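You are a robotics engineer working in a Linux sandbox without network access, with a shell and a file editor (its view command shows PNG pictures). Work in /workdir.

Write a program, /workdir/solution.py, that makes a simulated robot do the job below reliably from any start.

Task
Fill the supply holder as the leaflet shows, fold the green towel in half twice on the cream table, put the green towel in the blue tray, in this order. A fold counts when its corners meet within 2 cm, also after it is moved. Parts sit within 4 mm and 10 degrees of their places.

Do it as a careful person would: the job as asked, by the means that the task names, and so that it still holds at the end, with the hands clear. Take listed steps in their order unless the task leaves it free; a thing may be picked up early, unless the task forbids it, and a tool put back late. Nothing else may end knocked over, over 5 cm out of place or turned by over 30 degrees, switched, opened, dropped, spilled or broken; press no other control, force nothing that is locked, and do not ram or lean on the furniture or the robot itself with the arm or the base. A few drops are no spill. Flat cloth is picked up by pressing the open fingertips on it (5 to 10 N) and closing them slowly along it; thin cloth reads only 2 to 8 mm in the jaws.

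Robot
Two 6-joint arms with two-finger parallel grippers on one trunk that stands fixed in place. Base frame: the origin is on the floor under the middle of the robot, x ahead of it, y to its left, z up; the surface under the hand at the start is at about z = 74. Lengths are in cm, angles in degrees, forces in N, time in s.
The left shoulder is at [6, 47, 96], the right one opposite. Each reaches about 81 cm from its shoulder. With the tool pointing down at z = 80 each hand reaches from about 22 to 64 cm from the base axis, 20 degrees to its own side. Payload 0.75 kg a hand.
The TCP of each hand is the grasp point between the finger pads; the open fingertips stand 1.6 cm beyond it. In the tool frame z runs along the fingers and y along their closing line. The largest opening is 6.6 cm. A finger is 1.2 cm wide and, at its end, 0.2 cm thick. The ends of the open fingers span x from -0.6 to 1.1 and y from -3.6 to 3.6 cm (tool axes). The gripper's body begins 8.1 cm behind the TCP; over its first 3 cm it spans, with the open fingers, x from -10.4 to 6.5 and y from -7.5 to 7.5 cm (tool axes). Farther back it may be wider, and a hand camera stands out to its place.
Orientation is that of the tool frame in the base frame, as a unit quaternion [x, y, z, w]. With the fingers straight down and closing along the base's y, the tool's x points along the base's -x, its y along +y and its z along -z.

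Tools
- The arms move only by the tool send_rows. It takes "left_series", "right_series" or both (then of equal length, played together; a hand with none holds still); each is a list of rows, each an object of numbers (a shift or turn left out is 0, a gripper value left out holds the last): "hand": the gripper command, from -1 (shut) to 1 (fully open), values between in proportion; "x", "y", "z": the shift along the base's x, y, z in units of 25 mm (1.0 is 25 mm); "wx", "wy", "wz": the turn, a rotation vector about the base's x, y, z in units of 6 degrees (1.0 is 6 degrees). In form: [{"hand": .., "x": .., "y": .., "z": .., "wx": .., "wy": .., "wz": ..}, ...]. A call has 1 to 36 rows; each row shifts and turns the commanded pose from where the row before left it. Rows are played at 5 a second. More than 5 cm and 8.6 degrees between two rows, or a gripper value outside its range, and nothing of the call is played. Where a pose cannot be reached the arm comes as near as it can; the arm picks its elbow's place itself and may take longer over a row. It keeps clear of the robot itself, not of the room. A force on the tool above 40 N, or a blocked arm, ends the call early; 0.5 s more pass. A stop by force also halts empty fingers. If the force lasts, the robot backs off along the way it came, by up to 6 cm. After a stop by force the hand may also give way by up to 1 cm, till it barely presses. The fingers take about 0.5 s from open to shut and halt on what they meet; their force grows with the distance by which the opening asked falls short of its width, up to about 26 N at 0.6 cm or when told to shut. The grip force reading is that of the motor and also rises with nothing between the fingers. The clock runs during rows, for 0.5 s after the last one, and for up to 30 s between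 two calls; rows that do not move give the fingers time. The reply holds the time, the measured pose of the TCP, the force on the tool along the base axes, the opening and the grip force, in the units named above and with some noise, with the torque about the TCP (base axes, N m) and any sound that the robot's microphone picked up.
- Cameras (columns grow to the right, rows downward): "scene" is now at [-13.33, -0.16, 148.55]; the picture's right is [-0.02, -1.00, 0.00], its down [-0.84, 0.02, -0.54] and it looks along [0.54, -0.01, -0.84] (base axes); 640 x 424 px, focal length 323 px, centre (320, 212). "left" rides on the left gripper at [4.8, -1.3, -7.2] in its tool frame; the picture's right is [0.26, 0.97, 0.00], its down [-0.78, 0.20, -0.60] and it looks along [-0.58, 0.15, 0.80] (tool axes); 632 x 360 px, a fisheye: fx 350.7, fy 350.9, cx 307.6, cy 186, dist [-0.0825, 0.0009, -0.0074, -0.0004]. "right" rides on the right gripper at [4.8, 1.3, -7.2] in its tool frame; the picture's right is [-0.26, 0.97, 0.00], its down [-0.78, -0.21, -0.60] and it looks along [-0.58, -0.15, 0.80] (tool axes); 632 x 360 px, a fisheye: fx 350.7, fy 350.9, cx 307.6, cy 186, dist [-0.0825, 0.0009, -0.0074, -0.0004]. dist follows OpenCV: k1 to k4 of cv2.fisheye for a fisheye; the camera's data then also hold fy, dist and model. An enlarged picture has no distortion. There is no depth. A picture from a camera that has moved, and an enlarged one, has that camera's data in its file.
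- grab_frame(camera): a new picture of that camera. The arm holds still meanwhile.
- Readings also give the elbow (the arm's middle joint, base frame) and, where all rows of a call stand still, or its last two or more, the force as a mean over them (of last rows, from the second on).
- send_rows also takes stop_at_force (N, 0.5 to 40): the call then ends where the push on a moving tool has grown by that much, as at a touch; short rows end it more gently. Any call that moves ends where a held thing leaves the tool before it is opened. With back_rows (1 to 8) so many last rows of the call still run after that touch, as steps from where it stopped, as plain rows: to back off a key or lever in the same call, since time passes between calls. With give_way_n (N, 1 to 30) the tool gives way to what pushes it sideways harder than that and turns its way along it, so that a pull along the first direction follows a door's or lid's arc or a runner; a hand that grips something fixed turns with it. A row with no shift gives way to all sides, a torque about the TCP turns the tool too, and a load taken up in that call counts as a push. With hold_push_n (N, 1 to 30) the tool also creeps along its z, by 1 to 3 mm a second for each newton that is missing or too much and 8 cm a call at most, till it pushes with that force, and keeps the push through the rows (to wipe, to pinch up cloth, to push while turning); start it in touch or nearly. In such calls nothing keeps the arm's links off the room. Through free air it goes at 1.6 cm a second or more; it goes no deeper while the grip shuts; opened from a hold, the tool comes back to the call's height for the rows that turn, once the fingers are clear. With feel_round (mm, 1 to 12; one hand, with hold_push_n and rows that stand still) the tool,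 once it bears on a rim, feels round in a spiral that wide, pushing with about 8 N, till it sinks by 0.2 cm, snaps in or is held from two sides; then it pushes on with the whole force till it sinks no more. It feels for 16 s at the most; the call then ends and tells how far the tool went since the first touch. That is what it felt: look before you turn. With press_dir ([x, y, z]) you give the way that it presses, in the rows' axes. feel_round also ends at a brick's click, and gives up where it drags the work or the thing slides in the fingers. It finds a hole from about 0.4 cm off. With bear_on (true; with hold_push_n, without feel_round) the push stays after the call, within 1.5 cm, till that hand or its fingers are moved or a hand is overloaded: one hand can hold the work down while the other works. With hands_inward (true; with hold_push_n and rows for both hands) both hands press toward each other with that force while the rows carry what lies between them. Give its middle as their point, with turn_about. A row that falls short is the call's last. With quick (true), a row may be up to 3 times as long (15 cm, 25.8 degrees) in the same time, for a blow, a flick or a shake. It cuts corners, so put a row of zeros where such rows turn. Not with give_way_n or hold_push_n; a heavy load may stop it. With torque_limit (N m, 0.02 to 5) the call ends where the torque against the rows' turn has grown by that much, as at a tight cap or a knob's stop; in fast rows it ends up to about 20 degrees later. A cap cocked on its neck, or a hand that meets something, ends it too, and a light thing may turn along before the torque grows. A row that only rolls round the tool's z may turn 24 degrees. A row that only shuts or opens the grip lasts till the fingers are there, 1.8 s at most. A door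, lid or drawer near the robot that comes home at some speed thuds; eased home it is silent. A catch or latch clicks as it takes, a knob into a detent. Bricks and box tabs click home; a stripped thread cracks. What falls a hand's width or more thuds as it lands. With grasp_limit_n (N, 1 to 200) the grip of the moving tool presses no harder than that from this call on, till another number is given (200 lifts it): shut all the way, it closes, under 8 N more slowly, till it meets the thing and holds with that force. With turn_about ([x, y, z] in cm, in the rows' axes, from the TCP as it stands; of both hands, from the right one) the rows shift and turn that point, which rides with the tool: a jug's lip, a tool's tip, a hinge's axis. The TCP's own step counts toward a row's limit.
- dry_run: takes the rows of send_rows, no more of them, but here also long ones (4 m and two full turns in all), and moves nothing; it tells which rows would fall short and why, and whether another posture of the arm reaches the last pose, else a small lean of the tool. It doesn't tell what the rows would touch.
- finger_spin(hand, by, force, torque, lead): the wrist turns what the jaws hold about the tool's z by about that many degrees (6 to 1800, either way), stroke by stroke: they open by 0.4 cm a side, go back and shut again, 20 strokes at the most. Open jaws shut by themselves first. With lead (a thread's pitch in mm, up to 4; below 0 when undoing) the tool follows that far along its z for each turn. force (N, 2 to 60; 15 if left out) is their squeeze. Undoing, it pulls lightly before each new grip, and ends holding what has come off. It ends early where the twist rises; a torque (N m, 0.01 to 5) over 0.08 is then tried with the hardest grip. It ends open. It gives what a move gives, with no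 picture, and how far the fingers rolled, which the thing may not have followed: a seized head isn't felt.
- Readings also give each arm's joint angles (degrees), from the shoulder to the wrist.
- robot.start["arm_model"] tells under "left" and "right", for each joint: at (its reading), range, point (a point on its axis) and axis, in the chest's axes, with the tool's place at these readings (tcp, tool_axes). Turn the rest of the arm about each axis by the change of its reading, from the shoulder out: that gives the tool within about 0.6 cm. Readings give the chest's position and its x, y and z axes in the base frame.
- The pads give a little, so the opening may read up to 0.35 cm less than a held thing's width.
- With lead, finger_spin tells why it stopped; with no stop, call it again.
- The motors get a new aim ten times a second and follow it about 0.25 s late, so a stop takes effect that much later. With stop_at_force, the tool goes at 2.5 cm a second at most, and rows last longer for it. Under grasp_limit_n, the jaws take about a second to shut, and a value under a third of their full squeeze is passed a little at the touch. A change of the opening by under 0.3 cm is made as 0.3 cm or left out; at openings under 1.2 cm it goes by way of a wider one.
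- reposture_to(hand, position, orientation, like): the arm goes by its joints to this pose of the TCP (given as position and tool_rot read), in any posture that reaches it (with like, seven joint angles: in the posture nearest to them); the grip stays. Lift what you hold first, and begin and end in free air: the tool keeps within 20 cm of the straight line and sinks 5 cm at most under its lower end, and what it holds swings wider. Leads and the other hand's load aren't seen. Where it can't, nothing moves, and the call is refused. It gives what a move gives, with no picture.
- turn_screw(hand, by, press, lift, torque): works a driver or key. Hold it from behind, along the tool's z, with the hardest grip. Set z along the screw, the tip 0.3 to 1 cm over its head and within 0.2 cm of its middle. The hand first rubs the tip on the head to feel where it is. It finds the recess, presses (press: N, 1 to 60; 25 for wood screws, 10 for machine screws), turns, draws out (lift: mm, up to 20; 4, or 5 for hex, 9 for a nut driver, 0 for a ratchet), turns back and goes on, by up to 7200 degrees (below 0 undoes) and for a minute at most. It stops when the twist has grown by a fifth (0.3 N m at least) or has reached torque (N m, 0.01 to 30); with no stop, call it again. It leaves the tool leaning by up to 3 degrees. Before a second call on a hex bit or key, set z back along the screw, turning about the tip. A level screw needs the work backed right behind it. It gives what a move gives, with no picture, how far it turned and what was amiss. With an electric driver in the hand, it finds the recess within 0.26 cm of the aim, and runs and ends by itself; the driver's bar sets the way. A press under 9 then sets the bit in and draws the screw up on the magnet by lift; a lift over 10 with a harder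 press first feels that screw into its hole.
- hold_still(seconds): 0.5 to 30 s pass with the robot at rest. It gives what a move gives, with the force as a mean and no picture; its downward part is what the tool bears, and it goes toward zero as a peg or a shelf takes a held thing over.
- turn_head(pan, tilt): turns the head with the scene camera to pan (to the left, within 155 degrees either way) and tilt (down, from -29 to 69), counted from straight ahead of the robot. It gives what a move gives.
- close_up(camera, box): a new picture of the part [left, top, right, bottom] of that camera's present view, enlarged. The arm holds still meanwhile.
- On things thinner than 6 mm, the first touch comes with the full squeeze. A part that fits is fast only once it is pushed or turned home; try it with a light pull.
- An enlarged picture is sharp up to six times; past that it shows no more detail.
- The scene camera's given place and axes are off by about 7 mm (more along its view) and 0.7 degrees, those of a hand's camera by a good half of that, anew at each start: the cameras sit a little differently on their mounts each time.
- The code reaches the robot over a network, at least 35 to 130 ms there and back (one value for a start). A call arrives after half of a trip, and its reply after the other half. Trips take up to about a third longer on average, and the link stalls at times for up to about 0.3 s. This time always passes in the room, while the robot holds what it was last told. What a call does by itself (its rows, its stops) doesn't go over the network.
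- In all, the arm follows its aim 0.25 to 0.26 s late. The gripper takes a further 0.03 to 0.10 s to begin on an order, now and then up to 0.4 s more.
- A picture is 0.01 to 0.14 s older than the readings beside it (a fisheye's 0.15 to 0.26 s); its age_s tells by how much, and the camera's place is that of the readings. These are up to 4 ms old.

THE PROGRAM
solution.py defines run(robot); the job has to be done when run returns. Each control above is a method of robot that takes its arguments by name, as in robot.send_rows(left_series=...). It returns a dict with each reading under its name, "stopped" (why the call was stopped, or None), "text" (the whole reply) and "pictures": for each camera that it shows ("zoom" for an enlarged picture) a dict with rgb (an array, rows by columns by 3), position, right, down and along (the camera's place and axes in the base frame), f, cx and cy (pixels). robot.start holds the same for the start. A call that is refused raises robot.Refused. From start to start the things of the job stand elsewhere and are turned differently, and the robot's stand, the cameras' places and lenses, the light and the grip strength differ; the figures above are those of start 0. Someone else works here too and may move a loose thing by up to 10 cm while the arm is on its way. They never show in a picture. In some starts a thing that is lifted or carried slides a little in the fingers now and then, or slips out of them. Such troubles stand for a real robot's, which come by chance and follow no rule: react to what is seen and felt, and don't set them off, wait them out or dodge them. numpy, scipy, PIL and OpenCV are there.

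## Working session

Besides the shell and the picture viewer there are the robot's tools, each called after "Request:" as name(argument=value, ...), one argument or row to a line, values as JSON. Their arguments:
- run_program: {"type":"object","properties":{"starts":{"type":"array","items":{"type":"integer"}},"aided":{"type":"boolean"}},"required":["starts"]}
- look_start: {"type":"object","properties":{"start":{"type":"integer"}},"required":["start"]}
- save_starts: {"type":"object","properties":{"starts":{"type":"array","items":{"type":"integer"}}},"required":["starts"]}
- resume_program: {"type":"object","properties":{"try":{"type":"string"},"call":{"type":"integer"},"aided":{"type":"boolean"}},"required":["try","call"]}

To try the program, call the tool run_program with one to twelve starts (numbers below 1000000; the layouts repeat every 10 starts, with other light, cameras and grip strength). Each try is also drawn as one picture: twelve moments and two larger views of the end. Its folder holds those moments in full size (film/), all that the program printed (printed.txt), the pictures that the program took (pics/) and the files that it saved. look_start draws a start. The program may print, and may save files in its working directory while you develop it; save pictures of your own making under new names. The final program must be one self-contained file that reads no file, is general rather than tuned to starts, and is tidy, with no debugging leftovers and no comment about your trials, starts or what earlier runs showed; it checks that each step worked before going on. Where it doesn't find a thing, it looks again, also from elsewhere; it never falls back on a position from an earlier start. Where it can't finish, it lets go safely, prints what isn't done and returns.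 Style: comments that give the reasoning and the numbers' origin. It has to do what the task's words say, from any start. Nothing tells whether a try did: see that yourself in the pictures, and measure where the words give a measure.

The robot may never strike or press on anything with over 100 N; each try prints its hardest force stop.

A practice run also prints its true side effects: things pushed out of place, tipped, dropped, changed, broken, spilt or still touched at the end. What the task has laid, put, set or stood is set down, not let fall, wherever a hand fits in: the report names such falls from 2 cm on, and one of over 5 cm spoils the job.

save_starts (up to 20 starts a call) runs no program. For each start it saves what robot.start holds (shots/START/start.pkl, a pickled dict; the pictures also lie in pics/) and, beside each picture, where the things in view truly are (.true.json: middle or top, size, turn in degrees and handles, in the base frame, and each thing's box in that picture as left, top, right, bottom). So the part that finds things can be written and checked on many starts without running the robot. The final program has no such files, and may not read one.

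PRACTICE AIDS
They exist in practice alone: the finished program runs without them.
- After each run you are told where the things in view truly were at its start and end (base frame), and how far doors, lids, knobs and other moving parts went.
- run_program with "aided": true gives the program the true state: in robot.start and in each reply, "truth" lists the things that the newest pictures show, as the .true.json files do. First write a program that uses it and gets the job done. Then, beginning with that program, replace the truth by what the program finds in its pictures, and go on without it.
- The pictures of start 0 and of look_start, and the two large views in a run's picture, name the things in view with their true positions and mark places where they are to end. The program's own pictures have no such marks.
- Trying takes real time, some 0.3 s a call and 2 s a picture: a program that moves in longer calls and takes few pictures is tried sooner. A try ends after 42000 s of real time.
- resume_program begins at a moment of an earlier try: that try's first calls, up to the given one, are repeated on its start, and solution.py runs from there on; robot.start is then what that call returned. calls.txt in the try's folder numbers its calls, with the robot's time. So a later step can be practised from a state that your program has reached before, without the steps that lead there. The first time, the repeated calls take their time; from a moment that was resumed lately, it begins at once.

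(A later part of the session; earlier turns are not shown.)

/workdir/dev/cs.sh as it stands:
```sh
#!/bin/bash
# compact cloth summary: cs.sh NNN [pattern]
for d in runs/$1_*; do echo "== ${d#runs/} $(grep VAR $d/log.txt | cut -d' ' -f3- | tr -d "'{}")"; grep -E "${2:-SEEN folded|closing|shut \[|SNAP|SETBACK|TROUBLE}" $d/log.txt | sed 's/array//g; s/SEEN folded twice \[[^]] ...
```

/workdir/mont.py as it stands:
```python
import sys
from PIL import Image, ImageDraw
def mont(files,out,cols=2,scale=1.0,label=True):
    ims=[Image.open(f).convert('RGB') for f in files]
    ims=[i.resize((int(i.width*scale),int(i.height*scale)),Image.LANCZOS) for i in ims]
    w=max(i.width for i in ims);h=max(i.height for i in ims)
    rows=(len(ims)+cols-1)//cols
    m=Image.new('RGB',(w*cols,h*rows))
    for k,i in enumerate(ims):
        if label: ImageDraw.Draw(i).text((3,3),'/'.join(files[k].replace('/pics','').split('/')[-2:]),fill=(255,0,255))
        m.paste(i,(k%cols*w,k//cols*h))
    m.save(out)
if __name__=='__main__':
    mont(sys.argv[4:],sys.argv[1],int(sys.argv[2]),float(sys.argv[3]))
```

Request:
run_program(
  starts=[230,231,232,233,235,237,238,223],
  aided=true,
)

```text
start 230: the program ran to its end; ended at 190 s after 135 calls; force stops 0; side effects: none; picture: runs/065_start230/film.png
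truly, at the start (base frame, cm): green wire spool middle [43.4, 43.2, 75.5], turned -92.0 degrees; red wire spool middle [40.3, 54.5, 75.5], turned -176.0 degrees; black wire spool middle [36.3, 27.5, 75.5], turned -26.0 degrees; glue bottle middle [49.8, 50.3, 77.9], turned -51.0 degrees; blue fuse jar middle [36.3, 34.7, 76.1], turned -118.0 degrees; yellow grease pot middle [34.6, 42.6, 75.6], turned 12.0 degrees; green towel middle [42.1, 2.2, 74.1], its own corners [[26.1, 21.8, 74.1], [29.5, -18.2, 74.1], [57.2, -16.9, 74.1], [53.8, 23.1, 74.1]], 100% lying open; cream table top [60.0, 1.5, 74.0], turned -90.0 degrees; towel tray top [45.0, -33.0, 74.4], turned -90.0 degrees; blue tray middle [45.0, -33.0, 75.7], turned -90.0 degrees; leaflet middle [75.4, 29.7, 87.3], turned -102.0 degrees
truly, at the end (base frame, cm): green wire spool middle [43.4, 43.2, 75.5], turned -92.0 degrees; red wire spool middle [40.3, 54.5, 75.5], turned -176.0 degrees; black wire spool middle [36.3, 27.5, 75.5], turned -26.0 degrees; glue bottle middle [49.8, 50.3, 77.9], turned -51.0 degrees; blue fuse jar middle [36.3, 34.7, 76.1], turned -118.0 degrees; yellow grease pot middle [34.6, 42.6, 75.6], turned 12.0 degrees; green towel middle [42.6, -32.6, 75.6], its own corners [[35.8, -39.2, 75.5], [35.6, -38.7, 74.5], [36.8, -37.7, 77.3], [36.7, -38.4, 75.2]], 24% lying open; cream table top [60.0, 1.5, 74.0], turned -90.0 degrees; towel tray top [47.4, -31.4, 74.4], turned -83.0 degrees; blue tray middle [47.4, -31.4, 75.7], turned -83.0 degrees
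All done.

start 231: the program ran to its end; ended at 182 s after 135 calls; force stops 0; side effects: none; picture: runs/065_start231/film.png
truly, at the start (base frame, cm): green wire spool middle [42.2, 47.9, 75.5], turned -106.0 degrees; red wire spool middle [43.5, 39.5, 75.5], turned 169.0 degrees; black wire spool middle [41.1, 29.8, 75.5], turned 156.0 degrees; glue bottle middle [32.7, 34.9, 77.9], turned -107.0 degrees; blue fuse jar middle [29.2, 43.0, 76.1], turned 176.0 degrees; yellow grease pot middle [32.2, 53.2, 75.6], turned 138.0 degrees; green towel middle [50.4, 0.6, 74.1], its own corners [[35.0, 20.6, 74.1], [37.2, -19.4, 74.1], [64.9, -19.0, 74.1], [62.7, 21.1, 74.1]], 100% lying open; cream table top [60.0, 1.5, 74.0], turned -90.0 degrees; towel tray top [45.0, -33.0, 74.4], turned -90.0 degrees
truly, at the end (base frame, cm): green wire spool middle [42.2, 47.9, 75.5], turned -106.0 degrees; red wire spool middle [43.5, 39.5, 75.5], turned 169.0 degrees; black wire spool middle [41.1, 29.8, 75.5], turned 156.0 degrees; glue bottle middle [32.7, 34.9, 77.9], turned -107.0 degrees; blue fuse jar middle [29.2, 43.0, 76.1], turned 176.0 degrees; yellow grease pot middle [32.2, 53.2, 75.6], turned 138.0 degrees; green towel middle [42.9, -32.2, 75.5], its own corners [[35.6, -38.8, 74.6], [35.5, -38.3, 74.5], [36.1, -38.2, 77.8], [35.5, -37.4, 74.5]], 24% lying open; cream table top [60.0, 1.5, 74.0], turned -90.0 degrees; towel tray top [47.5, -31.9, 74.4], turned -84.0 degrees; blue tray middle [47.5, -31.9, 75.7], turned -84.0 degrees
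All done.

start 232: the program ran to its end; ended at 194 s after 134 calls; force stops 0; side effects: none; picture: runs/065_start232/film.png
truly, at the start (base frame, cm): green wire spool middle [55.9, 51.4, 75.5], turned 69.0 degrees; red wire spool middle [49.5, 28.3, 75.5], turned -66.0 degrees; black wire spool middle [38.4, 42.5, 75.5], turned -151.0 degrees; glue bottle middle [38.4, 33.8, 77.9], turned 66.0 degrees; blue fuse jar middle [33.7, 53.8, 76.1], turned 80.0 degrees; yellow grease pot middle [43.2, 53.1, 75.6], turned -28.0 degrees; green towel middle [51.9, 0.5, 74.1], its own corners [[34.6, 18.9, 74.1], [40.8, -20.7, 74.1], [68.3, -17.5, 74.1], [62.1, 22.1, 74.1]], 100% lying open; cream table top [65.0, 1.5, 74.0], turned -90.0 degrees; towel tray top [50.0, -33.0, 74.4], turned -90.0 degrees; blue tray middle [50.0, -33.0, 75.7], turned -90.0 degrees
truly, at the end (base frame, cm): green wire spool middle [55.9, 51.4, 75.5], turned 69.0 degrees; red wire spool middle [49.5, 28.3, 75.5], turned -66.0 degrees; black wire spool middle [38.4, 42.5, 75.5], turned -151.0 degrees; glue bottle middle [38.4, 33.8, 77.9], turned 66.0 degrees; blue fuse jar middle [33.7, 53.8, 76.1], turned 80.0 degrees; yellow grease pot middle [43.2, 53.1, 75.6], turned -28.0 degrees; green towel middle [49.0, -32.8, 75.2], its own corners [[41.4, -40.6, 74.5], [41.3, -40.3, 74.8], [41.6, -40.2, 76.2], [41.5, -40.1, 74.5]], 25% lying open; cream table top [65.0, 1.5, 74.0], turned -90.0 degrees; towel tray top [52.9, -31.9, 74.4], turned -82.0 degrees
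All done.

start 233: the program ran to its end; ended at 184 s after 134 calls; force stops 0; side effects: none; picture: runs/065_start233/film.png
truly, at the start (base frame, cm): green wire spool middle [32.6, 54.3, 75.5], turned -175.0 degrees; red wire spool middle [37.7, 35.2, 75.5], turned -91.0 degrees; black wire spool middle [39.2, 27.9, 75.5], turned 89.0 degrees; glue bottle middle [47.2, 51.1, 77.9], turned -42.0 degrees; blue fuse jar middle [44.4, 42.1, 76.1], turned -132.0 degrees; yellow grease pot middle [30.3, 42.2, 75.6], turned -99.0 degrees; green towel middle [46.2, -1.3, 74.1], its own corners [[30.3, 18.4, 74.1], [33.5, -21.6, 74.1], [61.2, -20.5, 74.1], [58.0, 19.5, 74.1]], 100% lying open; cream table top [60.0, 1.5, 74.0], turned -90.0 degrees; towel tray top [45.0, -33.0, 74.4], turned -90.0 degrees; blue tray middle [45.0, -33.0, 75.7], turned -90.0 degrees
truly, at the end (base frame, cm): green wire spool middle [32.6, 54.3, 75.5], turned -175.0 degrees; red wire spool middle [37.7, 35.2, 75.5], turned -91.0 degrees; black wire spool middle [39.2, 27.9, 75.5], turned 89.0 degrees; glue bottle middle [47.2, 51.1, 77.9], turned -42.0 degrees; blue fuse jar middle [44.4, 42.1, 76.1], turned -132.0 degrees; yellow grease pot middle [30.3, 42.2, 75.6], turned -99.0 degrees; green towel middle [43.8, -32.6, 75.2], its own corners [[35.5, -39.0, 74.5], [35.6, -39.3, 75.4], [35.4, -38.2, 75.1], [35.6, -38.3, 74.5]], 26% lying open; cream table top [60.0, 1.5, 74.0], turned -90.0 degrees; towel tray top [47.5, -31.7, 74.4], turned -85.0 degrees; blue tray middle [47.5, -31.7, 75.7], turned -85.0 degrees
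All done.

start 235: the program ran to its end; ended at 195 s after 134 calls; force stops 0; side effects: none; picture: runs/065_start235/film.png
truly, at the start (base frame, cm): green wire spool middle [48.8, 53.8, 75.5], turned -96.0 degrees; red wire spool middle [43.6, 30.4, 75.5], turned 112.0 degrees; black wire spool middle [36.6, 29.2, 75.5], turned -179.0 degrees; glue bottle middle [39.0, 47.2, 77.9], turned -130.0 degrees; blue fuse jar middle [27.7, 30.0, 76.1], turned -71.0 degrees; yellow grease pot middle [38.2, 39.0, 75.6], turned 31.0 degrees; green towel middle [50.7, 0.0, 74.1], its own corners [[35.8, 20.4, 74.1], [37.0, -19.7, 74.1], [64.7, -19.9, 74.1], [63.5, 20.2, 74.1]], 100% lying open; cream table top [60.0, 1.5, 74.0], turned -90.0 degrees; towel tray top [45.0, -33.0, 74.4], turned -90.0 degrees; blue tray middle [45.0, -33.0, 75.7], turned -90.0 degrees; leaflet middle [80.8, 35.4, 87.3], turned -95.0 degrees
truly, at the end (base frame, cm): green wire spool middle [48.8, 53.8, 75.5], turned -96.0 degrees; red wire spool middle [43.6, 30.4, 75.5], turned 112.0 degrees; black wire spool middle [36.6, 29.2, 75.5], turned -179.0 degrees; glue bottle middle [39.0, 47.2, 77.9], turned -130.0 degrees; blue fuse jar middle [27.7, 30.0, 76.1], turned -71.0 degrees; yellow grease pot middle [38.2, 39.0, 75.6], turned 31.0 degrees; green towel middle [42.3, -32.0, 75.2], its own corners [[36.4, -39.1, 74.5], [35.7, -39.6, 76.0], [36.0, -39.0, 77.2], [36.5, -38.3, 74.5]], 23% lying open; cream table top [60.0, 1.5, 74.0], turned -90.0 degrees; towel tray top [47.4, -31.7, 74.4], turned -82.0 degrees; blue tray middle [47.4, -31.7, 75.7], turned -82.0 degrees
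All done.

start 237: the program ran to its end; ended at 123 s after 85 calls; force stops 0; side effects: none; picture: runs/065_start237/film.png
truly, at the start (base frame, cm): green wire spool middle [46.6, 47.5, 75.5], turned 171.0 degrees; red wire spool middle [42.5, 29.1, 75.5], turned -100.0 degrees; black wire spool middle [51.5, 30.7, 75.5], turned -166.0 degrees; glue bottle middle [49.1, 37.0, 77.9], turned -175.0 degrees; blue fuse jar middle [42.7, 37.4, 76.1], turned 32.0 degrees; yellow grease pot middle [62.8, 51.9, 75.6], turned 32.0 degrees; green towel middle [52.9, -1.1, 74.1], its own corners [[37.2, 18.7, 74.1], [40.0, -21.3, 74.1], [67.7, -20.4, 74.1], [64.9, 19.6, 74.1]], 100% lying open; cream table top [70.0, 1.5, 74.0], turned -90.0 degrees; towel tray top [55.0, -33.0, 74.4], turned -90.0 degrees; blue tray middle [55.0, -33.0, 75.7], turned -90.0 degrees
truly, at the end (base frame, cm): green wire spool middle [46.6, 47.5, 75.5], turned 171.0 degrees; red wire spool middle [42.5, 29.1, 75.5], turned -100.0 degrees; black wire spool middle [51.5, 30.7, 75.5], turned -166.0 degrees; glue bottle middle [49.1, 37.0, 77.9], turned -175.0 degrees; blue fuse jar middle [42.7, 37.4, 76.1], turned 32.0 degrees; yellow grease pot middle [62.8, 51.9, 75.6], turned 32.0 degrees; green towel middle [42.0, -8.8, 74.4], its own corners [[36.1, 2.0, 74.2], [37.0, 1.3, 74.5], [33.1, -6.9, 68.7], [38.0, 2.4, 74.1]], 33% lying open; cream table top [70.0, 1.5, 74.0], turned -90.0 degrees; towel tray top [55.2, -33.4, 74.4], turned -89.0 degrees
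Stopped: the towel does not lie folded twice: it measures 20 by 22 cm. Not done: put it in the tray.

start 238: the program ran to its end; ended at 187 s after 135 calls; force stops 1, the hardest at 91 N; side effects: none; picture: runs/065_start238/film.png
truly, at the start (base frame, cm): green wire spool middle [39.7, 51.2, 75.5], turned 84.0 degrees; red wire spool middle [38.2, 42.1, 75.5], turned 133.0 degrees; black wire spool middle [41.4, 32.9, 75.5], turned 86.0 degrees; glue bottle middle [31.3, 30.3, 77.9], turned 83.0 degrees; blue fuse jar middle [29.2, 47.0, 76.1], turned -40.0 degrees; yellow grease pot middle [50.6, 53.5, 75.6], turned 106.0 degrees; green towel middle [48.8, 1.0, 74.1], its own corners [[30.9, 18.8, 74.1], [38.3, -20.6, 74.1], [65.7, -16.5, 74.1], [58.3, 22.9, 74.1]], 100% lying open; cream table top [60.0, 1.5, 74.0], turned -90.0 degrees; towel tray top [45.0, -33.0, 74.4], turned -90.0 degrees; blue tray middle [45.0, -33.0, 75.7], turned -90.0 degrees
truly, at the end (base frame, cm): green wire spool middle [39.7, 51.2, 75.5], turned 84.0 degrees; red wire spool middle [38.2, 42.1, 75.5], turned 133.0 degrees; black wire spool middle [41.4, 32.9, 75.5], turned 86.0 degrees; glue bottle middle [31.3, 30.3, 77.9], turned 83.0 degrees; blue fuse jar middle [29.2, 47.0, 76.1], turned -40.0 degrees; yellow grease pot middle [50.6, 53.5, 75.6], turned 106.0 degrees; green towel middle [42.5, -34.1, 74.9], its own corners [[32.4, -39.3, 74.5], [32.5, -39.5, 75.1], [32.6, -39.1, 75.3], [33.4, -39.3, 74.5]], 27% lying open; cream table top [60.0, 1.5, 74.0], turned -90.0 degrees; towel tray top [45.0, -33.0, 74.4], turned -90.0 degrees; blue tray middle [45.0, -33.0, 75.7], turned -90.0 degrees
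All done.

start 223: the program ran to its end; ended at 189 s after 135 calls; force stops 0; side effects: none; picture: runs/065_start223/film.png
truly, at the start (base frame, cm): green wire spool middle [32.6, 54.3, 75.5], turned -175.0 degrees; red wire spool middle [37.7, 35.2, 75.5], turned -91.0 degrees; black wire spool middle [39.2, 27.9, 75.5], turned 89.0 degrees; glue bottle middle [47.2, 51.1, 77.9], turned -42.0 degrees; blue fuse jar middle [44.4, 42.1, 76.1], turned -132.0 degrees; yellow grease pot middle [30.3, 42.2, 75.6], turned -99.0 degrees; green towel middle [46.2, -1.3, 74.1], its own corners [[30.3, 18.4, 74.1], [33.5, -21.6, 74.1], [61.2, -20.5, 74.1], [58.0, 19.5, 74.1]], 100% lying open; cream table top [60.0, 1.5, 74.0], turned -90.0 degrees; towel tray top [45.0, -33.0, 74.4], turned -90.0 degrees
truly, at the end (base frame, cm): green wire spool middle [32.6, 54.3, 75.5], turned -175.0 degrees; red wire spool middle [37.7, 35.2, 75.5], turned -91.0 degrees; black wire spool middle [39.2, 27.9, 75.5], turned 89.0 degrees; glue bottle middle [47.2, 51.1, 77.9], turned -42.0 degrees; blue fuse jar middle [44.4, 42.1, 76.1], turned -132.0 degrees; yellow grease pot middle [30.3, 42.2, 75.6], turned -99.0 degrees; green towel middle [44.5, -32.9, 75.6], its own corners [[35.8, -38.5, 74.5], [35.7, -39.0, 74.5], [35.4, -38.8, 77.8], [48.0, -40.3, 74.7]], 23% lying open; cream table top [60.0, 1.5, 74.0], turned -90.0 degrees; towel tray top [47.7, -31.7, 74.4], turned -85.0 degrees; blue tray middle [47.7, -31.7, 75.7], turned -85.0 degrees
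All done.
```

```bash
cd /workdir; dev/cs.sh 065 "SEEN folded|closing|shut \[|SNAP END|SNAP Q|SETBACK|TROUBLE" 125 | sed 's/shut \[(\(\[[^]]*\]\),\([0-9.]*\),.*/shut \2/'
```

```text
== 065_start223 short: 3.0, open: 5.6, x0: 11.2, y: 4.5, f: 3
shut [(([42.52,15.5 ,74.13]),0.22,([ -0.2 , -0.8 ,-85.57])),(([ 45.45,-17.5 , 74.25]),0.42,([ 0.36,-0.36,94.26]))]
S1 [34.7,20.6,74.1]+[[0.2,-40.2,0.1],[1.1,-41.5,0.0],[0.4,-1.5,0.0]] max 41.5 top 75.8
shut [(([ 41.46,-15.59, 74.69]),0.88,([ 8.27,-31.54, -3.09]))]
S2 [32.6,0.2,74.1]+[[0.2,0.7,0.1],[0.6,-0.1,1.2],[0.4,-1.2,0.0]] max 1.9 top 78.1
shut [(([33.91,-4.56,74.65]),0.78,([-7.49,-3.69, 1.99]))]
SNAP END 11 [36.3,-39.3,74.5]+[[-0.7,-0.2,0.0],[-0.6,-0.1,1.7],[12.6,-3.3,0.7]] max 13.7 top 78.2 5.96 [ 25.26 -50.02 106.66]
SNAP Q1 13 [39.6,-38.7,74.5]+[[-1.1,-0.1,0.0],[-0.6,-0.1,1.2],[13.1,-1.8,0.2]] max 14.3 top 78.2 0.0 [ 35.82 -37.09 90.92]
SNAP Q2 14 [35.8,-38.5,74.5]+[[-0.1,-0.5,0.0],[-0.4,-0.3,3.3],[12.2,-1.8,0.2]] max 13.1 top 77.9 0.0 [ 25.33 -49.94 107.09]
== 065_start230 short: 3.0, open: 6.3, x0: 11.2, y: 4.5, f: 3
shut [(([40.61,18.37,74.24]),0.3,([ -0.62, -0.66,-85.4 ])),(([ 43.37,-14.73, 74.29]),0.35,([ 0.49,-0.67,94.5 ]))]
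S1 [32.9,21.3,74.1]+[[-0.1,-40.1,0.1],[0.7,-41.5,0.0],[0.1,-1.5,0.0]] max 41.5 top 75.8
shut [(([ 41.15,-15.94, 74.8 ]),0.35,([ 7.67,-31.41, -3.62]))]
S2 [29.4,-0.1,74.3]+[[0.5,2.2,-0.2],[1.2,-0.9,1.8],[1.0,-0.5,-0.2]] max 3.8 top 79.4
shut [(([32.82,-6.52,74.54]),0.76,([-9.11,-2.09, 1.64]))]
SNAP END 11 [35.3,-39.6,75.2]+[[-0.9,1.1,-0.7],[2.5,0.3,1.1],[2.7,0.4,-0.1]] max 3.9 top 79.8 6.02 [ 25.25 -50.06 106.93]
SNAP Q1 13 [38.5,-39.0,75.2]+[[-1.0,0.8,-0.7],[2.5,0.7,1.2],[2.7,0.8,-0.1]] max 4.0 top 79.8 0.0 [ 37.76 -38.2 90.73]
SNAP Q2 14 [35.8,-39.2,75.5]+[[-0.2,0.5,-1.0],[1.0,1.5,1.8],[0.9,0.8,-0.3]] max 3.2 top 79.2 0.0 [ 25.48 -50.2 107.57]
== 065_start231 short: 3.0, open: 6.3, x0: 11.2, y: 4.5, f: 3
closing stopped in row 9 (left hand): the held thing left the tool; [1.23,0.95]
shut [(([50.75,16.93,74.25]),0.21,([ 0.22, -2.75,-86.62])),(([ 52.55,-14.98, 74.4 ]),0.21,([-0.33,-2.76,93.15]))]
S1 [32.9,20.4,74.2]+[[-0.2,-40.1,0.0],[0.4,-41.3,-0.1],[0.4,-1.4,-0.1]] max 41.3 top 75.7
shut [(([ 40.2 ,-15.69, 74.75]),0.28,([ 7.84,-25.57, -2.38]))]
S2 [29.9,-1.3,74.1]+[[0.5,1.5,0.0],[0.8,-1.0,1.4],[1.2,-0.1,0.0]] max 2.9 top 78.4
shut [(([33.4 ,-7.51,74.53]),1.21,([-9.3 ,-1.5 , 4.13]))]
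SNAP END 11 [36.0,-39.5,74.5]+[[-1.2,0.6,0.0],[0.3,0.5,1.8],[-0.1,1.6,0.0]] max 2.3 top 79.5 6.02 [ 25.33 -49.99 107.09]
SNAP Q1 13 [39.1,-38.9,74.5]+[[-1.2,0.4,0.0],[0.3,0.4,1.8],[-0.2,1.5,0.0]] max 2.3 top 79.5 0.0 [ 37.62 -37.72 90.36]
SNAP Q2 14 [35.6,-38.8,74.6]+[[-0.1,0.5,-0.1],[0.5,0.6,3.2],[-0.1,1.4,-0.1]] max 3.4 top 78.2 0.0 [ 25.45 -50.01 107.27]
== 065_start232 short: 3.0, open: 5.6, x0: 11.2, y: 4.5, f: 3
shut [(([49.59,17.75,74.32]),0.25,([ -0.48, -2.08,-79.83])),(([ 55.5 ,-14.02, 74.36]),0.25,([-0.24,-1.57,99.53]))]
S1 [33.6,19.9,74.1]+[[-0.7,-40.1,0.2],[-0.4,-41.4,0.0],[0.2,-1.4,0.0]] max 41.4 top 75.6
shut [(([ 40.89,-15.62, 74.64]),0.3,([ 7.18,-20.66, -2.57]))]
S2 [32.3,-0.5,74.2]+[[0.3,-0.2,0.2],[0.3,-0.4,1.0],[0.3,-1.3,-0.1]] max 1.4 top 76.7
shut [(([35.78,-6.85,74.57]),0.82,([-9.47,-2.01, 3.99]))]
SNAP END 11 [41.5,-40.7,74.5]+[[0.2,0.2,0.2],[1.3,0.2,0.6],[1.5,0.2,0.0]] max 1.5 top 76.9 6.05 [ 24.85 -50.14 107.29]
SNAP Q1 13 [45.0,-39.9,74.5]+[[0.1,0.2,0.2],[1.3,0.3,0.6],[1.5,0.4,0.0]] max 1.6 top 76.9 0.0 [ 44.51 -37.47 90.19]
SNAP Q2 14 [41.4,-40.6,74.5]+[[-0.1,0.3,0.3],[0.2,0.4,1.7],[0.1,0.5,0.0]] max 1.8 top 78.3 0.0 [ 25.19 -49.78 107.11]
== 065_start233 short: 3.0, open: 6.3, x0: 11.2, y: 4.5, f: 3
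shut [(([43.96,15.61,74.25]),0.35,([ -0.45, -0.87,-85.4 ])),(([ 47.43,-16.98, 74.31]),0.45,([ 0.63,-0.63,94.49]))]
S1 [34.0,20.6,74.1]+[[-0.6,-40.0,0.1],[-0.1,-41.5,0.0],[0.3,-1.4,0.0]] max 41.5 top 75.7
shut [(([ 41.13,-15.79, 74.67]),0.32,([ 7.89,-25.95, -3.95]))]
S2 [32.5,0.9,74.2]+[[0.2,-0.3,0.2],[0.8,-0.2,0.8],[0.3,-1.5,-0.1]] max 1.7 top 76.1
shut [(([35.25,-7.2 ,74.49]),0.76,([-9.01,-1.11, 1.87]))]
SNAP END 11 [33.7,-39.0,74.5]+[[0.6,-0.3,0.4],[0.4,0.8,0.4],[1.5,0.4,0.0]] max 1.6 top 77.2 5.98 [ 25.23 -50.21 107.03]
SNAP Q1 13 [36.9,-38.7,74.5]+[[0.6,-0.3,0.4],[0.4,0.8,0.4],[1.3,0.6,0.0]] max 1.4 top 77.2 0.0 [ 37.84 -37.45 90.48]
SNAP Q2 14 [35.5,-39.0,74.5]+[[0.1,-0.3,0.9],[-0.1,0.8,0.6],[0.1,0.7,0.0]] max 1.3 top 77.2 0.0 [ 25.15 -50.29 107.16]
== 065_start235 short: 3.0, open: 6.3, x0: 11.2, y: 4.5, f: 3
shut [(([50.14,17.16,74.26]),0.3,([ -0.19, -1.67,-88.32])),(([ 51.44,-15.45, 74.27]),0.21,([ 0.49,-1.27,91.99]))]
S1 [33.1,20.3,74.1]+[[0.1,-40.0,0.1],[0.6,-41.5,0.0],[0.3,-1.6,0.0]] max 41.5 top 75.8
shut [(([ 41.41,-15.78, 74.71]),0.3,([ 7.72,-26.15, -2.41]))]
S2 [31.9,0.6,74.3]+[[-0.5,-0.5,0.1],[-0.1,-0.2,0.4],[0.5,-1.4,-0.2]] max 1.5 top 76.6
shut [(([34.3 ,-6.61,74.5 ]),0.77,([-9.39,-1.71, 4.99]))]
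SNAP END 11 [35.3,-39.5,74.5]+[[0.7,-0.8,1.7],[1.3,-0.4,2.5],[1.1,0.7,0.0]] max 2.8 top 77.4 5.95 [ 25.12 -50.1 106.97]
SNAP Q1 13 [38.5,-39.1,74.5]+[[0.7,-0.6,1.7],[1.2,-0.1,2.5],[0.9,1.0,0.0]] max 2.8 top 77.4 0.0 [ 37.64 -37.72 90.62]
SNAP Q2 14 [36.4,-39.1,74.5]+[[-0.7,-0.5,1.5],[-0.4,0.1,2.7],[0.1,0.8,0.0]] max 2.8 top 77.6 0.0 [ 25.36 -50.07 107.27]
== 065_start237 short: 3.0, open: 5.6, x0: 11.2, y: 4.5, f: 3
closing stopped in row 10 (right hand): the held thing left the tool [0.44,0.54]
shut [(([53.35,15.57,74.42]),0.2,([ 0.17, -4.88,-85.83])),(([ 55.93,-15.5 , 74.45]),0.2,([-0.52,-3.94,93.8 ]))]
S1 [38.8,20.0,74.1]+[[-0.4,-40.0,0.2],[-0.3,-41.4,0.0],[0.0,-1.5,0.0]] max 41.4 top 75.6
shut [(([ 45.8 ,-15.98, 74.8 ]),0.88,([ 6.69,-31.27, -4.5 ]))]
S2 [36.1,2.0,74.2]+[[0.9,-0.7,0.3],[-3.0,-8.9,-5.5],[1.9,0.4,-0.1]] max 11.8 top 76.6
TROUBLE the towel does not lie folded twice: it measures 20 by 22 cm
== 065_start238 short: 3.0, open: 5.6, x0: 11.2, y: 4.5, f: 3
shut [(([45.69,16.4 ,74.32]),0.26,([ -0.34, -1.06,-78.93])),(([ 52.61,-15.86, 74.38]),0.36,([ -0.17, -0.71,101.17]))]
S1 [33.5,21.9,74.1]+[[-0.8,-40.0,0.1],[0.2,-41.5,0.0],[0.1,-1.4,0.0]] max 41.5 top 75.9
shut [(([ 41.37,-15.82, 74.85]),0.28,([ 7.16,-31.21, -3.77]))]
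S2 [33.3,2.7,74.2]+[[-0.4,-0.9,0.3],[0.2,-0.7,0.4],[0.2,-1.4,-0.1]] max 1.4 top 76.5
shut [(([36.33,-3.67,74.54]),0.64,([-7.81,-3.4 , 4.26]))]
SNAP END 11 [33.4,-38.9,74.5]+[[0.3,-0.1,0.2],[0.5,0.2,0.4],[1.5,-0.2,0.0]] max 1.5 top 76.8 5.95 [ 25.23 -50.07 106.78]
SNAP Q1 13 [33.4,-39.0,74.5]+[[0.7,-0.2,0.2],[0.8,0.1,0.4],[1.7,-0.1,0.0]] max 1.7 top 76.8 0.0 [ 34.81 -38.73 90.8 ]
SNAP Q2 14 [32.4,-39.3,74.5]+[[0.1,-0.2,0.6],[0.2,0.2,0.8],[1.0,0.0,0.0]] max 1.1 top 76.7 0.0 [ 25.37 -50.2 107.52]
```

```bash
cd /workdir
for s in 223 230 231 237 232 233 235 238; do echo "== $s"; awk '/SEEN folded once/{n=1} n&&/SEEN folded twice/{exit} n' runs/065_start$s/log.txt | grep -E "level|dragged|carried|seen" | sed 's/array//g; s/^\[[0-9]*\] *//; s/, /,/g; s/  */ /g' | cut -c1-150; done; python3 mont.py pics/a.png 4 0.75 runs/065_start{223,230,231,237}/k003.jpg runs/065_start{223,230,231,237}/k004.jpg
```

```text
== 223
level [(([ 40.95,-18.16, 74.67]),([ 2.16,-31.25, -0.78]),[-2.3,-4.6,10.5],[0.0,0.0,0.07])]
carried [(([-1.03, 0.11,-1.15]),0.39)] None
dragged 30 [32.7,0.3,74.2]+[[2.8,-31.0,18.3],[5.3,-33.1,14.1],[0.4,-1.2,-0.1]] max 36.4 top 92.5
seen [ 30.9 0.5 30.4 -13.3 44.4 -14. 45.1 -0.7]
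carried [(([ 0.17,-0.43,-0.16]),0.38)] None
carried [(([ 0.21, 0.23,-0.29]),0.38)] None
== 230
level [(([ 40.39,-18.42, 74.77]),([ 1.79,-30.56, -1.28]),[-1.9,-2.5,11.7],[-0.01,0.09,0.02])]
carried [(([-1.24, 0.2 ,-1.36]),0.27)] None
dragged 30 [29.4,0.2,74.3]+[[4.3,-32.2,16.6],[6.0,-32.8,15.0],[1.0,-0.6,-0.2]] max 36.6 top 92.0
seen [ 29.6 -0.6 30.2 -13. 45. -13.6 44.1 -0.5]
carried [(([ 0.35,-0.45,-0.22]),0.27)] None
carried [(([0.12,0.04,0.02]),0.27)] None
== 231
level [(([ 39.78,-18.3 , 74.74]),([ 1.58,-25.11, -0.57]),[1.1,-1.4,9.3],[-0.08,0.01,-0.09])]
carried [(([-0.56, 0.44,-0.88]),0.27)] None
dragged 25 [30.0,-1.3,74.3]+[[3.4,-29.5,18.6],[6.2,-31.2,14.2],[1.1,-0.1,-0.2]] max 35.0 top 93.1
seen [ 30.2 -1.1 31.2 -13.6 45.4 -13.8 44.3 -0.6]
carried [(([ 0.24,-0.46,-0.12]),0.27)] None
carried [(([ 0.05, 0.12,-0.05]),0.27)] None
== 237
level [(([ 45.33,-17.97, 74.82]),([ 1.58,-30.95, -1.81]),[-2.1,-0.8,12.8],[-0.16,0.05,-0.02])]
carried [(([-0.6 , 0.94,-0.73]),0.82)] None
dragged 30 [36.1,2.0,74.2]+[[2.4,-32.0,17.9],[1.6,-39.1,1.8],[1.9,0.4,-0.1]] max 39.5 top 92.2
seen [ 36.41 2.9 35.91 -13.4 51.51 -14.2 50.91 2.4 ]
carried [(([ 0.21,-0.26,-0.18]),0.2)] None
carried [(([ 0.14, 0.01,-0.23]),0.2)] None
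== 232
level [(([ 40.28,-18.13, 74.62]),([ 1.36,-20.57, -0.76]),[-4.4,-3.1,15.9],[-0.32,0.08,-0.02])]
carried [(([-0.53, 0.29,-1.05]),0.28)] None
dragged 20 [32.4,-0.4,74.2]+[[0.4,-31.5,17.4],[3.3,-33.6,14.8],[0.3,-1.2,-0.1]] max 36.9 top 92.7
seen [ 32.7 0.6 32.4 -13.3 46.6 -13.8 47.1 -0.3]
carried [(([ 0.48,-0.2 ,-0.17]),0.25)] None
carried [(([-0.19, 0.07,-0.08]),0.25)] None
== 233
level [(([ 40.28,-18.23, 74.66]),([ 1.86,-25.83, -1.41]),[-6.1,-4.5,15.6],[-0.23,0.17,-0.16])]
carried [(([-1.2 , 0.28,-1.15]),0.28)] None
dragged 25 [32.6,1.1,74.1]+[[1.0,-33.4,16.0],[2.7,-34.2,14.7],[0.3,-1.5,0.0]] max 37.3 top 92.6
seen [ 32.1 1.3 31.9 -13.9 45.7 -14.7 46.4 0. ]
carried [(([ 0.13,-0.29,-0.47]),0.28)] None
carried [(([0.37,0.01,0.06]),0.28)] None
== 235
level [(([ 40.46,-18.18, 74.68]),([ 1.83,-25.59, -0.19]),[-7.2,-5.8,17.6],[-0.32,0.08,-0.12])]
carried [(([-1.15, 0.4 ,-1.07]),0.29)] None
dragged 25 [31.9,0.6,74.2]+[[1.5,-33.5,15.3],[3.5,-34.1,14.6],[0.5,-1.4,-0.1]] max 37.3 top 92.9
seen [ 31.8 1. 31.9 -13.3 46. -14.1 46.2 0.3]
carried [(([ 0.32,-0.45,-0.3 ]),0.27)] None
carried [(([ 0.1 , 0.03,-0.1 ]),0.27)] None
== 238
level [(([ 40.54,-18.23, 74.86]),([ 1.32,-30.85, -0.67]),[-4.0,-2.9,12.5],[-0.15,0.0,0.02])]
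carried [(([-0.89, 0.84,-0.93]),0.27)] None
dragged 30 [33.4,2.4,74.1]+[[0.4,-33.6,15.0],[2.7,-34.0,14.2],[0.1,-1.4,0.0]] max 36.9 top 93.2
seen [ 33.4 1.3 33.6 -13.5 47.6 -14.2 47.8 0.4]
carried [(([ 0.17,-0.48,-0.05]),0.26)] None
carried [(([ 0.29, 0.01,-0.25]),0.26)] None
```

View /workdir/pics/a.png

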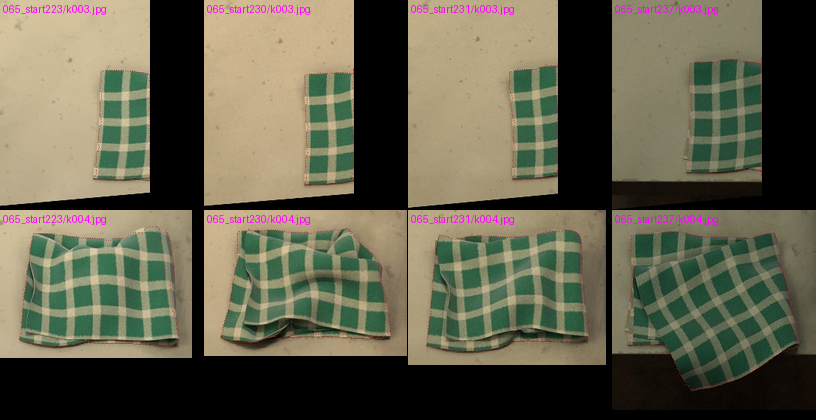

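```bash
cd /workdir; for s in 223 232 233 235 238; do echo "== $s"; awk '/SEEN folded twice/{n++} n>=2&&/SNAP END/{exit} n>=2' runs/065_start$s/log.txt | grep -E " down|pushed|level|SHOT|carried|laid" | sed 's/array//g; s/^\[[0-9]*\] *//; s/, /,/g; s/  */ /g; s/carried \[((\[[^]]*\]),\([0-9.]*\).*/c \1/' | cut -c1-140 | tr '\n' '|' ; echo; done; python3 mont.py pics/a.png 4 0.55 runs/065_start{223,232,235,238}/k008.jpg runs/065_start{223,232,235,238}/k009.jpg runs/065_start{223,232,235,238}/k011.jpg
```

```text
== 223
down [0.14 0.22 0.73] [-8.86 0.07 0.72] [-7.1,-12.1,10.0]|pushed [-0.13 -1.37 0.67] [-6.44 -1.22 1.09] [3.7,10.6,6.9]|level [(([33.76,-2.03,74.53]),([-4.4 ,-1.84, 1.47]),[-1.3,-3.5,17.6],[0.14,0.33,0.14])]|SHOT squared 8 5.4 [33.76 -2.03 74.53] [32.7,0.4,74.1]+[[0.1,0.5,0.3],[0.6,-0.3,1.6],[0.4,-1.2,0.0]] max 1.8 top 78.0|SHOT shut 9 0.78 [33.91 -4.56 74.65] [33.3,-3.4,74.6]+[[0.3,0.4,0.1],[0.4,-0.8,3.5],[0.9,1.8,-0.5]] max 4.8 top 78.2|c 0.43|c 0.43|c 0.43|c 0.43|c 0.43|SNAP laid 10 [38.7,-39.3,75.6]+[[-0.9,0.4,0.9],[-0.2,1.1,3.6],[9.4,-3.3,-0.9]] max 11.5 top 79.3 0.43 [ 37.02 -36.77 75.71]|
== 232
down [-0.09 -0.05 0.79] [-9.1 -0.14 2.16] [-3.9,-5.0,11.6]|pushed [-0.38 -1.66 0.69] [-7.01 -1.31 3.08] [5.1,13.5,8.6]|level [(([35.36,-3.12,74.52]),([-4.34,-1.07, 3.78]),[1.0,5.5,14.8],[0.19,0.15,0.05])]|SHOT squared 8 5.53 [35.36 -3.12 74.52] [32.2,-1.4,74.4]+[[0.4,-0.1,0.5],[0.5,0.0,1.8],[0.4,-0.8,-0.3]] max 2.2 top 76.8|SHOT shut 9 0.82 [35.78 -6.85 74.57] [32.8,-7.5,74.9]+[[0.4,0.1,0.2],[0.4,0.4,1.9],[0.4,-0.2,-0.8]] max 2.8 top 78.4|c 0.65|c 0.62|c 0.6|c 0.57|SNAP laid 10 [43.3,-40.3,75.7]+[[-0.1,0.4,0.3],[-0.2,0.5,2.2],[-0.3,0.4,-1.1]] max 3.3 top 78.6 0.57 [ 44.54 -36.8 75.05]|
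== 233
down [ 0. -0.14 0.7 ] [-8.41 0.33 0.68] [-4.1,-6.8,11.7]|pushed [-0.28 -1.86 0.6 ] [-6.34 -0.59 0.95] [3.3,11.5,6.9]|level [(([34.82,-3.07,74.45]),([-3.61,-0.07, 1.68]),[-0.2,3.8,16.0],[0.32,0.16,0.07])]|SHOT squared 8 6.3 [34.82 -3.07 74.45] [32.5,0.2,74.1]+[[0.2,-0.3,0.3],[0.7,-0.2,1.0],[0.2,-1.4,0.0]] max 1.6 top 76.1|SHOT shut 9 0.76 [35.25 -7.2 74.49] [33.3,-6.6,74.5]+[[0.2,0.0,0.4],[0.5,0.0,1.0],[-0.1,0.0,-0.4]] max 1.5 top 78.6|c 0.53|c 0.49|c 0.49|c 0.48|SNAP laid 10 [38.5,-38.9,75.8]+[[-0.1,0.0,0.5],[0.0,0.5,1.2],[0.1,-0.1,-0.7]] max 2.0 top 79.6 0.48 [ 38.88 -36.57 75.82]|
== 235
down [0.05 0.05 0.69] [-8.35 -0.6 3.63] [-4.0,-9.0,9.4]|pushed [-0.36 -1.53 0.59] [-6.18 -1.45 4.12] [3.9,10.7,7.7]|level [(([33.98,-2.48,74.43]),([-3.53,-1.24, 4.32]),[0.2,3.8,16.6],[0.02,0.19,-0.16])]|SHOT squared 8 6.3 [33.98 -2.48 74.43] [31.9,0.2,74.2]+[[-0.6,-0.3,0.1],[-0.2,0.0,0.3],[0.5,-1.1,-0.1]] max 1.4 top 76.6|SHOT shut 9 0.77 [34.3 -6.61 74.5 ] [32.3,-6.8,74.4]+[[-0.4,0.2,0.7],[-0.1,0.4,0.9],[0.4,0.0,-0.2]] max 1.3 top 78.2|c 0.54|c 0.54|c 0.54|c 0.53|SNAP laid 10 [38.9,-39.3,75.7]+[[-0.5,-0.3,0.8],[-0.4,0.1,1.1],[0.1,0.4,-0.5]] max 1.7 top 78.5 0.53 [ 38.84 -36.79 75.64]|
== 238
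down [-0.03 0.21 0.67] [-8.51 0.01 2.44] [-5.2,-6.4,10.0]|pushed [-0.24 -1.3 0.58] [-5.97 -1.17 3.09] [5.8,13.6,7.5]|level [(([36.16,-1.41,74.49]),([-4.71,-1.38, 3.38]),[-5.1,-7.3,18.8],[0.04,0.44,0.25])]|SHOT squared 8 5.43 [36.16 -1.41 74.49] [33.3,2.4,74.2]+[[-0.4,-0.6,0.2],[0.1,-0.4,0.4],[0.2,-1.2,-0.1]] max 1.2 top 76.5|SHOT shut 9 0.64 [36.33 -3.67 74.54] [33.7,-1.9,75.5]+[[0.0,-0.1,0.7],[0.3,0.0,1.4],[0.6,-0.3,-1.3]] max 2.7 top 78.3|c 0.48|c 0.48|c 0.46|c 0.45|c 0.44|SNAP laid 10 [38.2,-39.5,76.6]+[[-0.1,0.1,0.5],[-0.1,0.3,1.5],[-0.3,0.6,-1.5]] max 3.0 top 78.9 0.44 [ 39.01 -38.15 75.6 ]|
```

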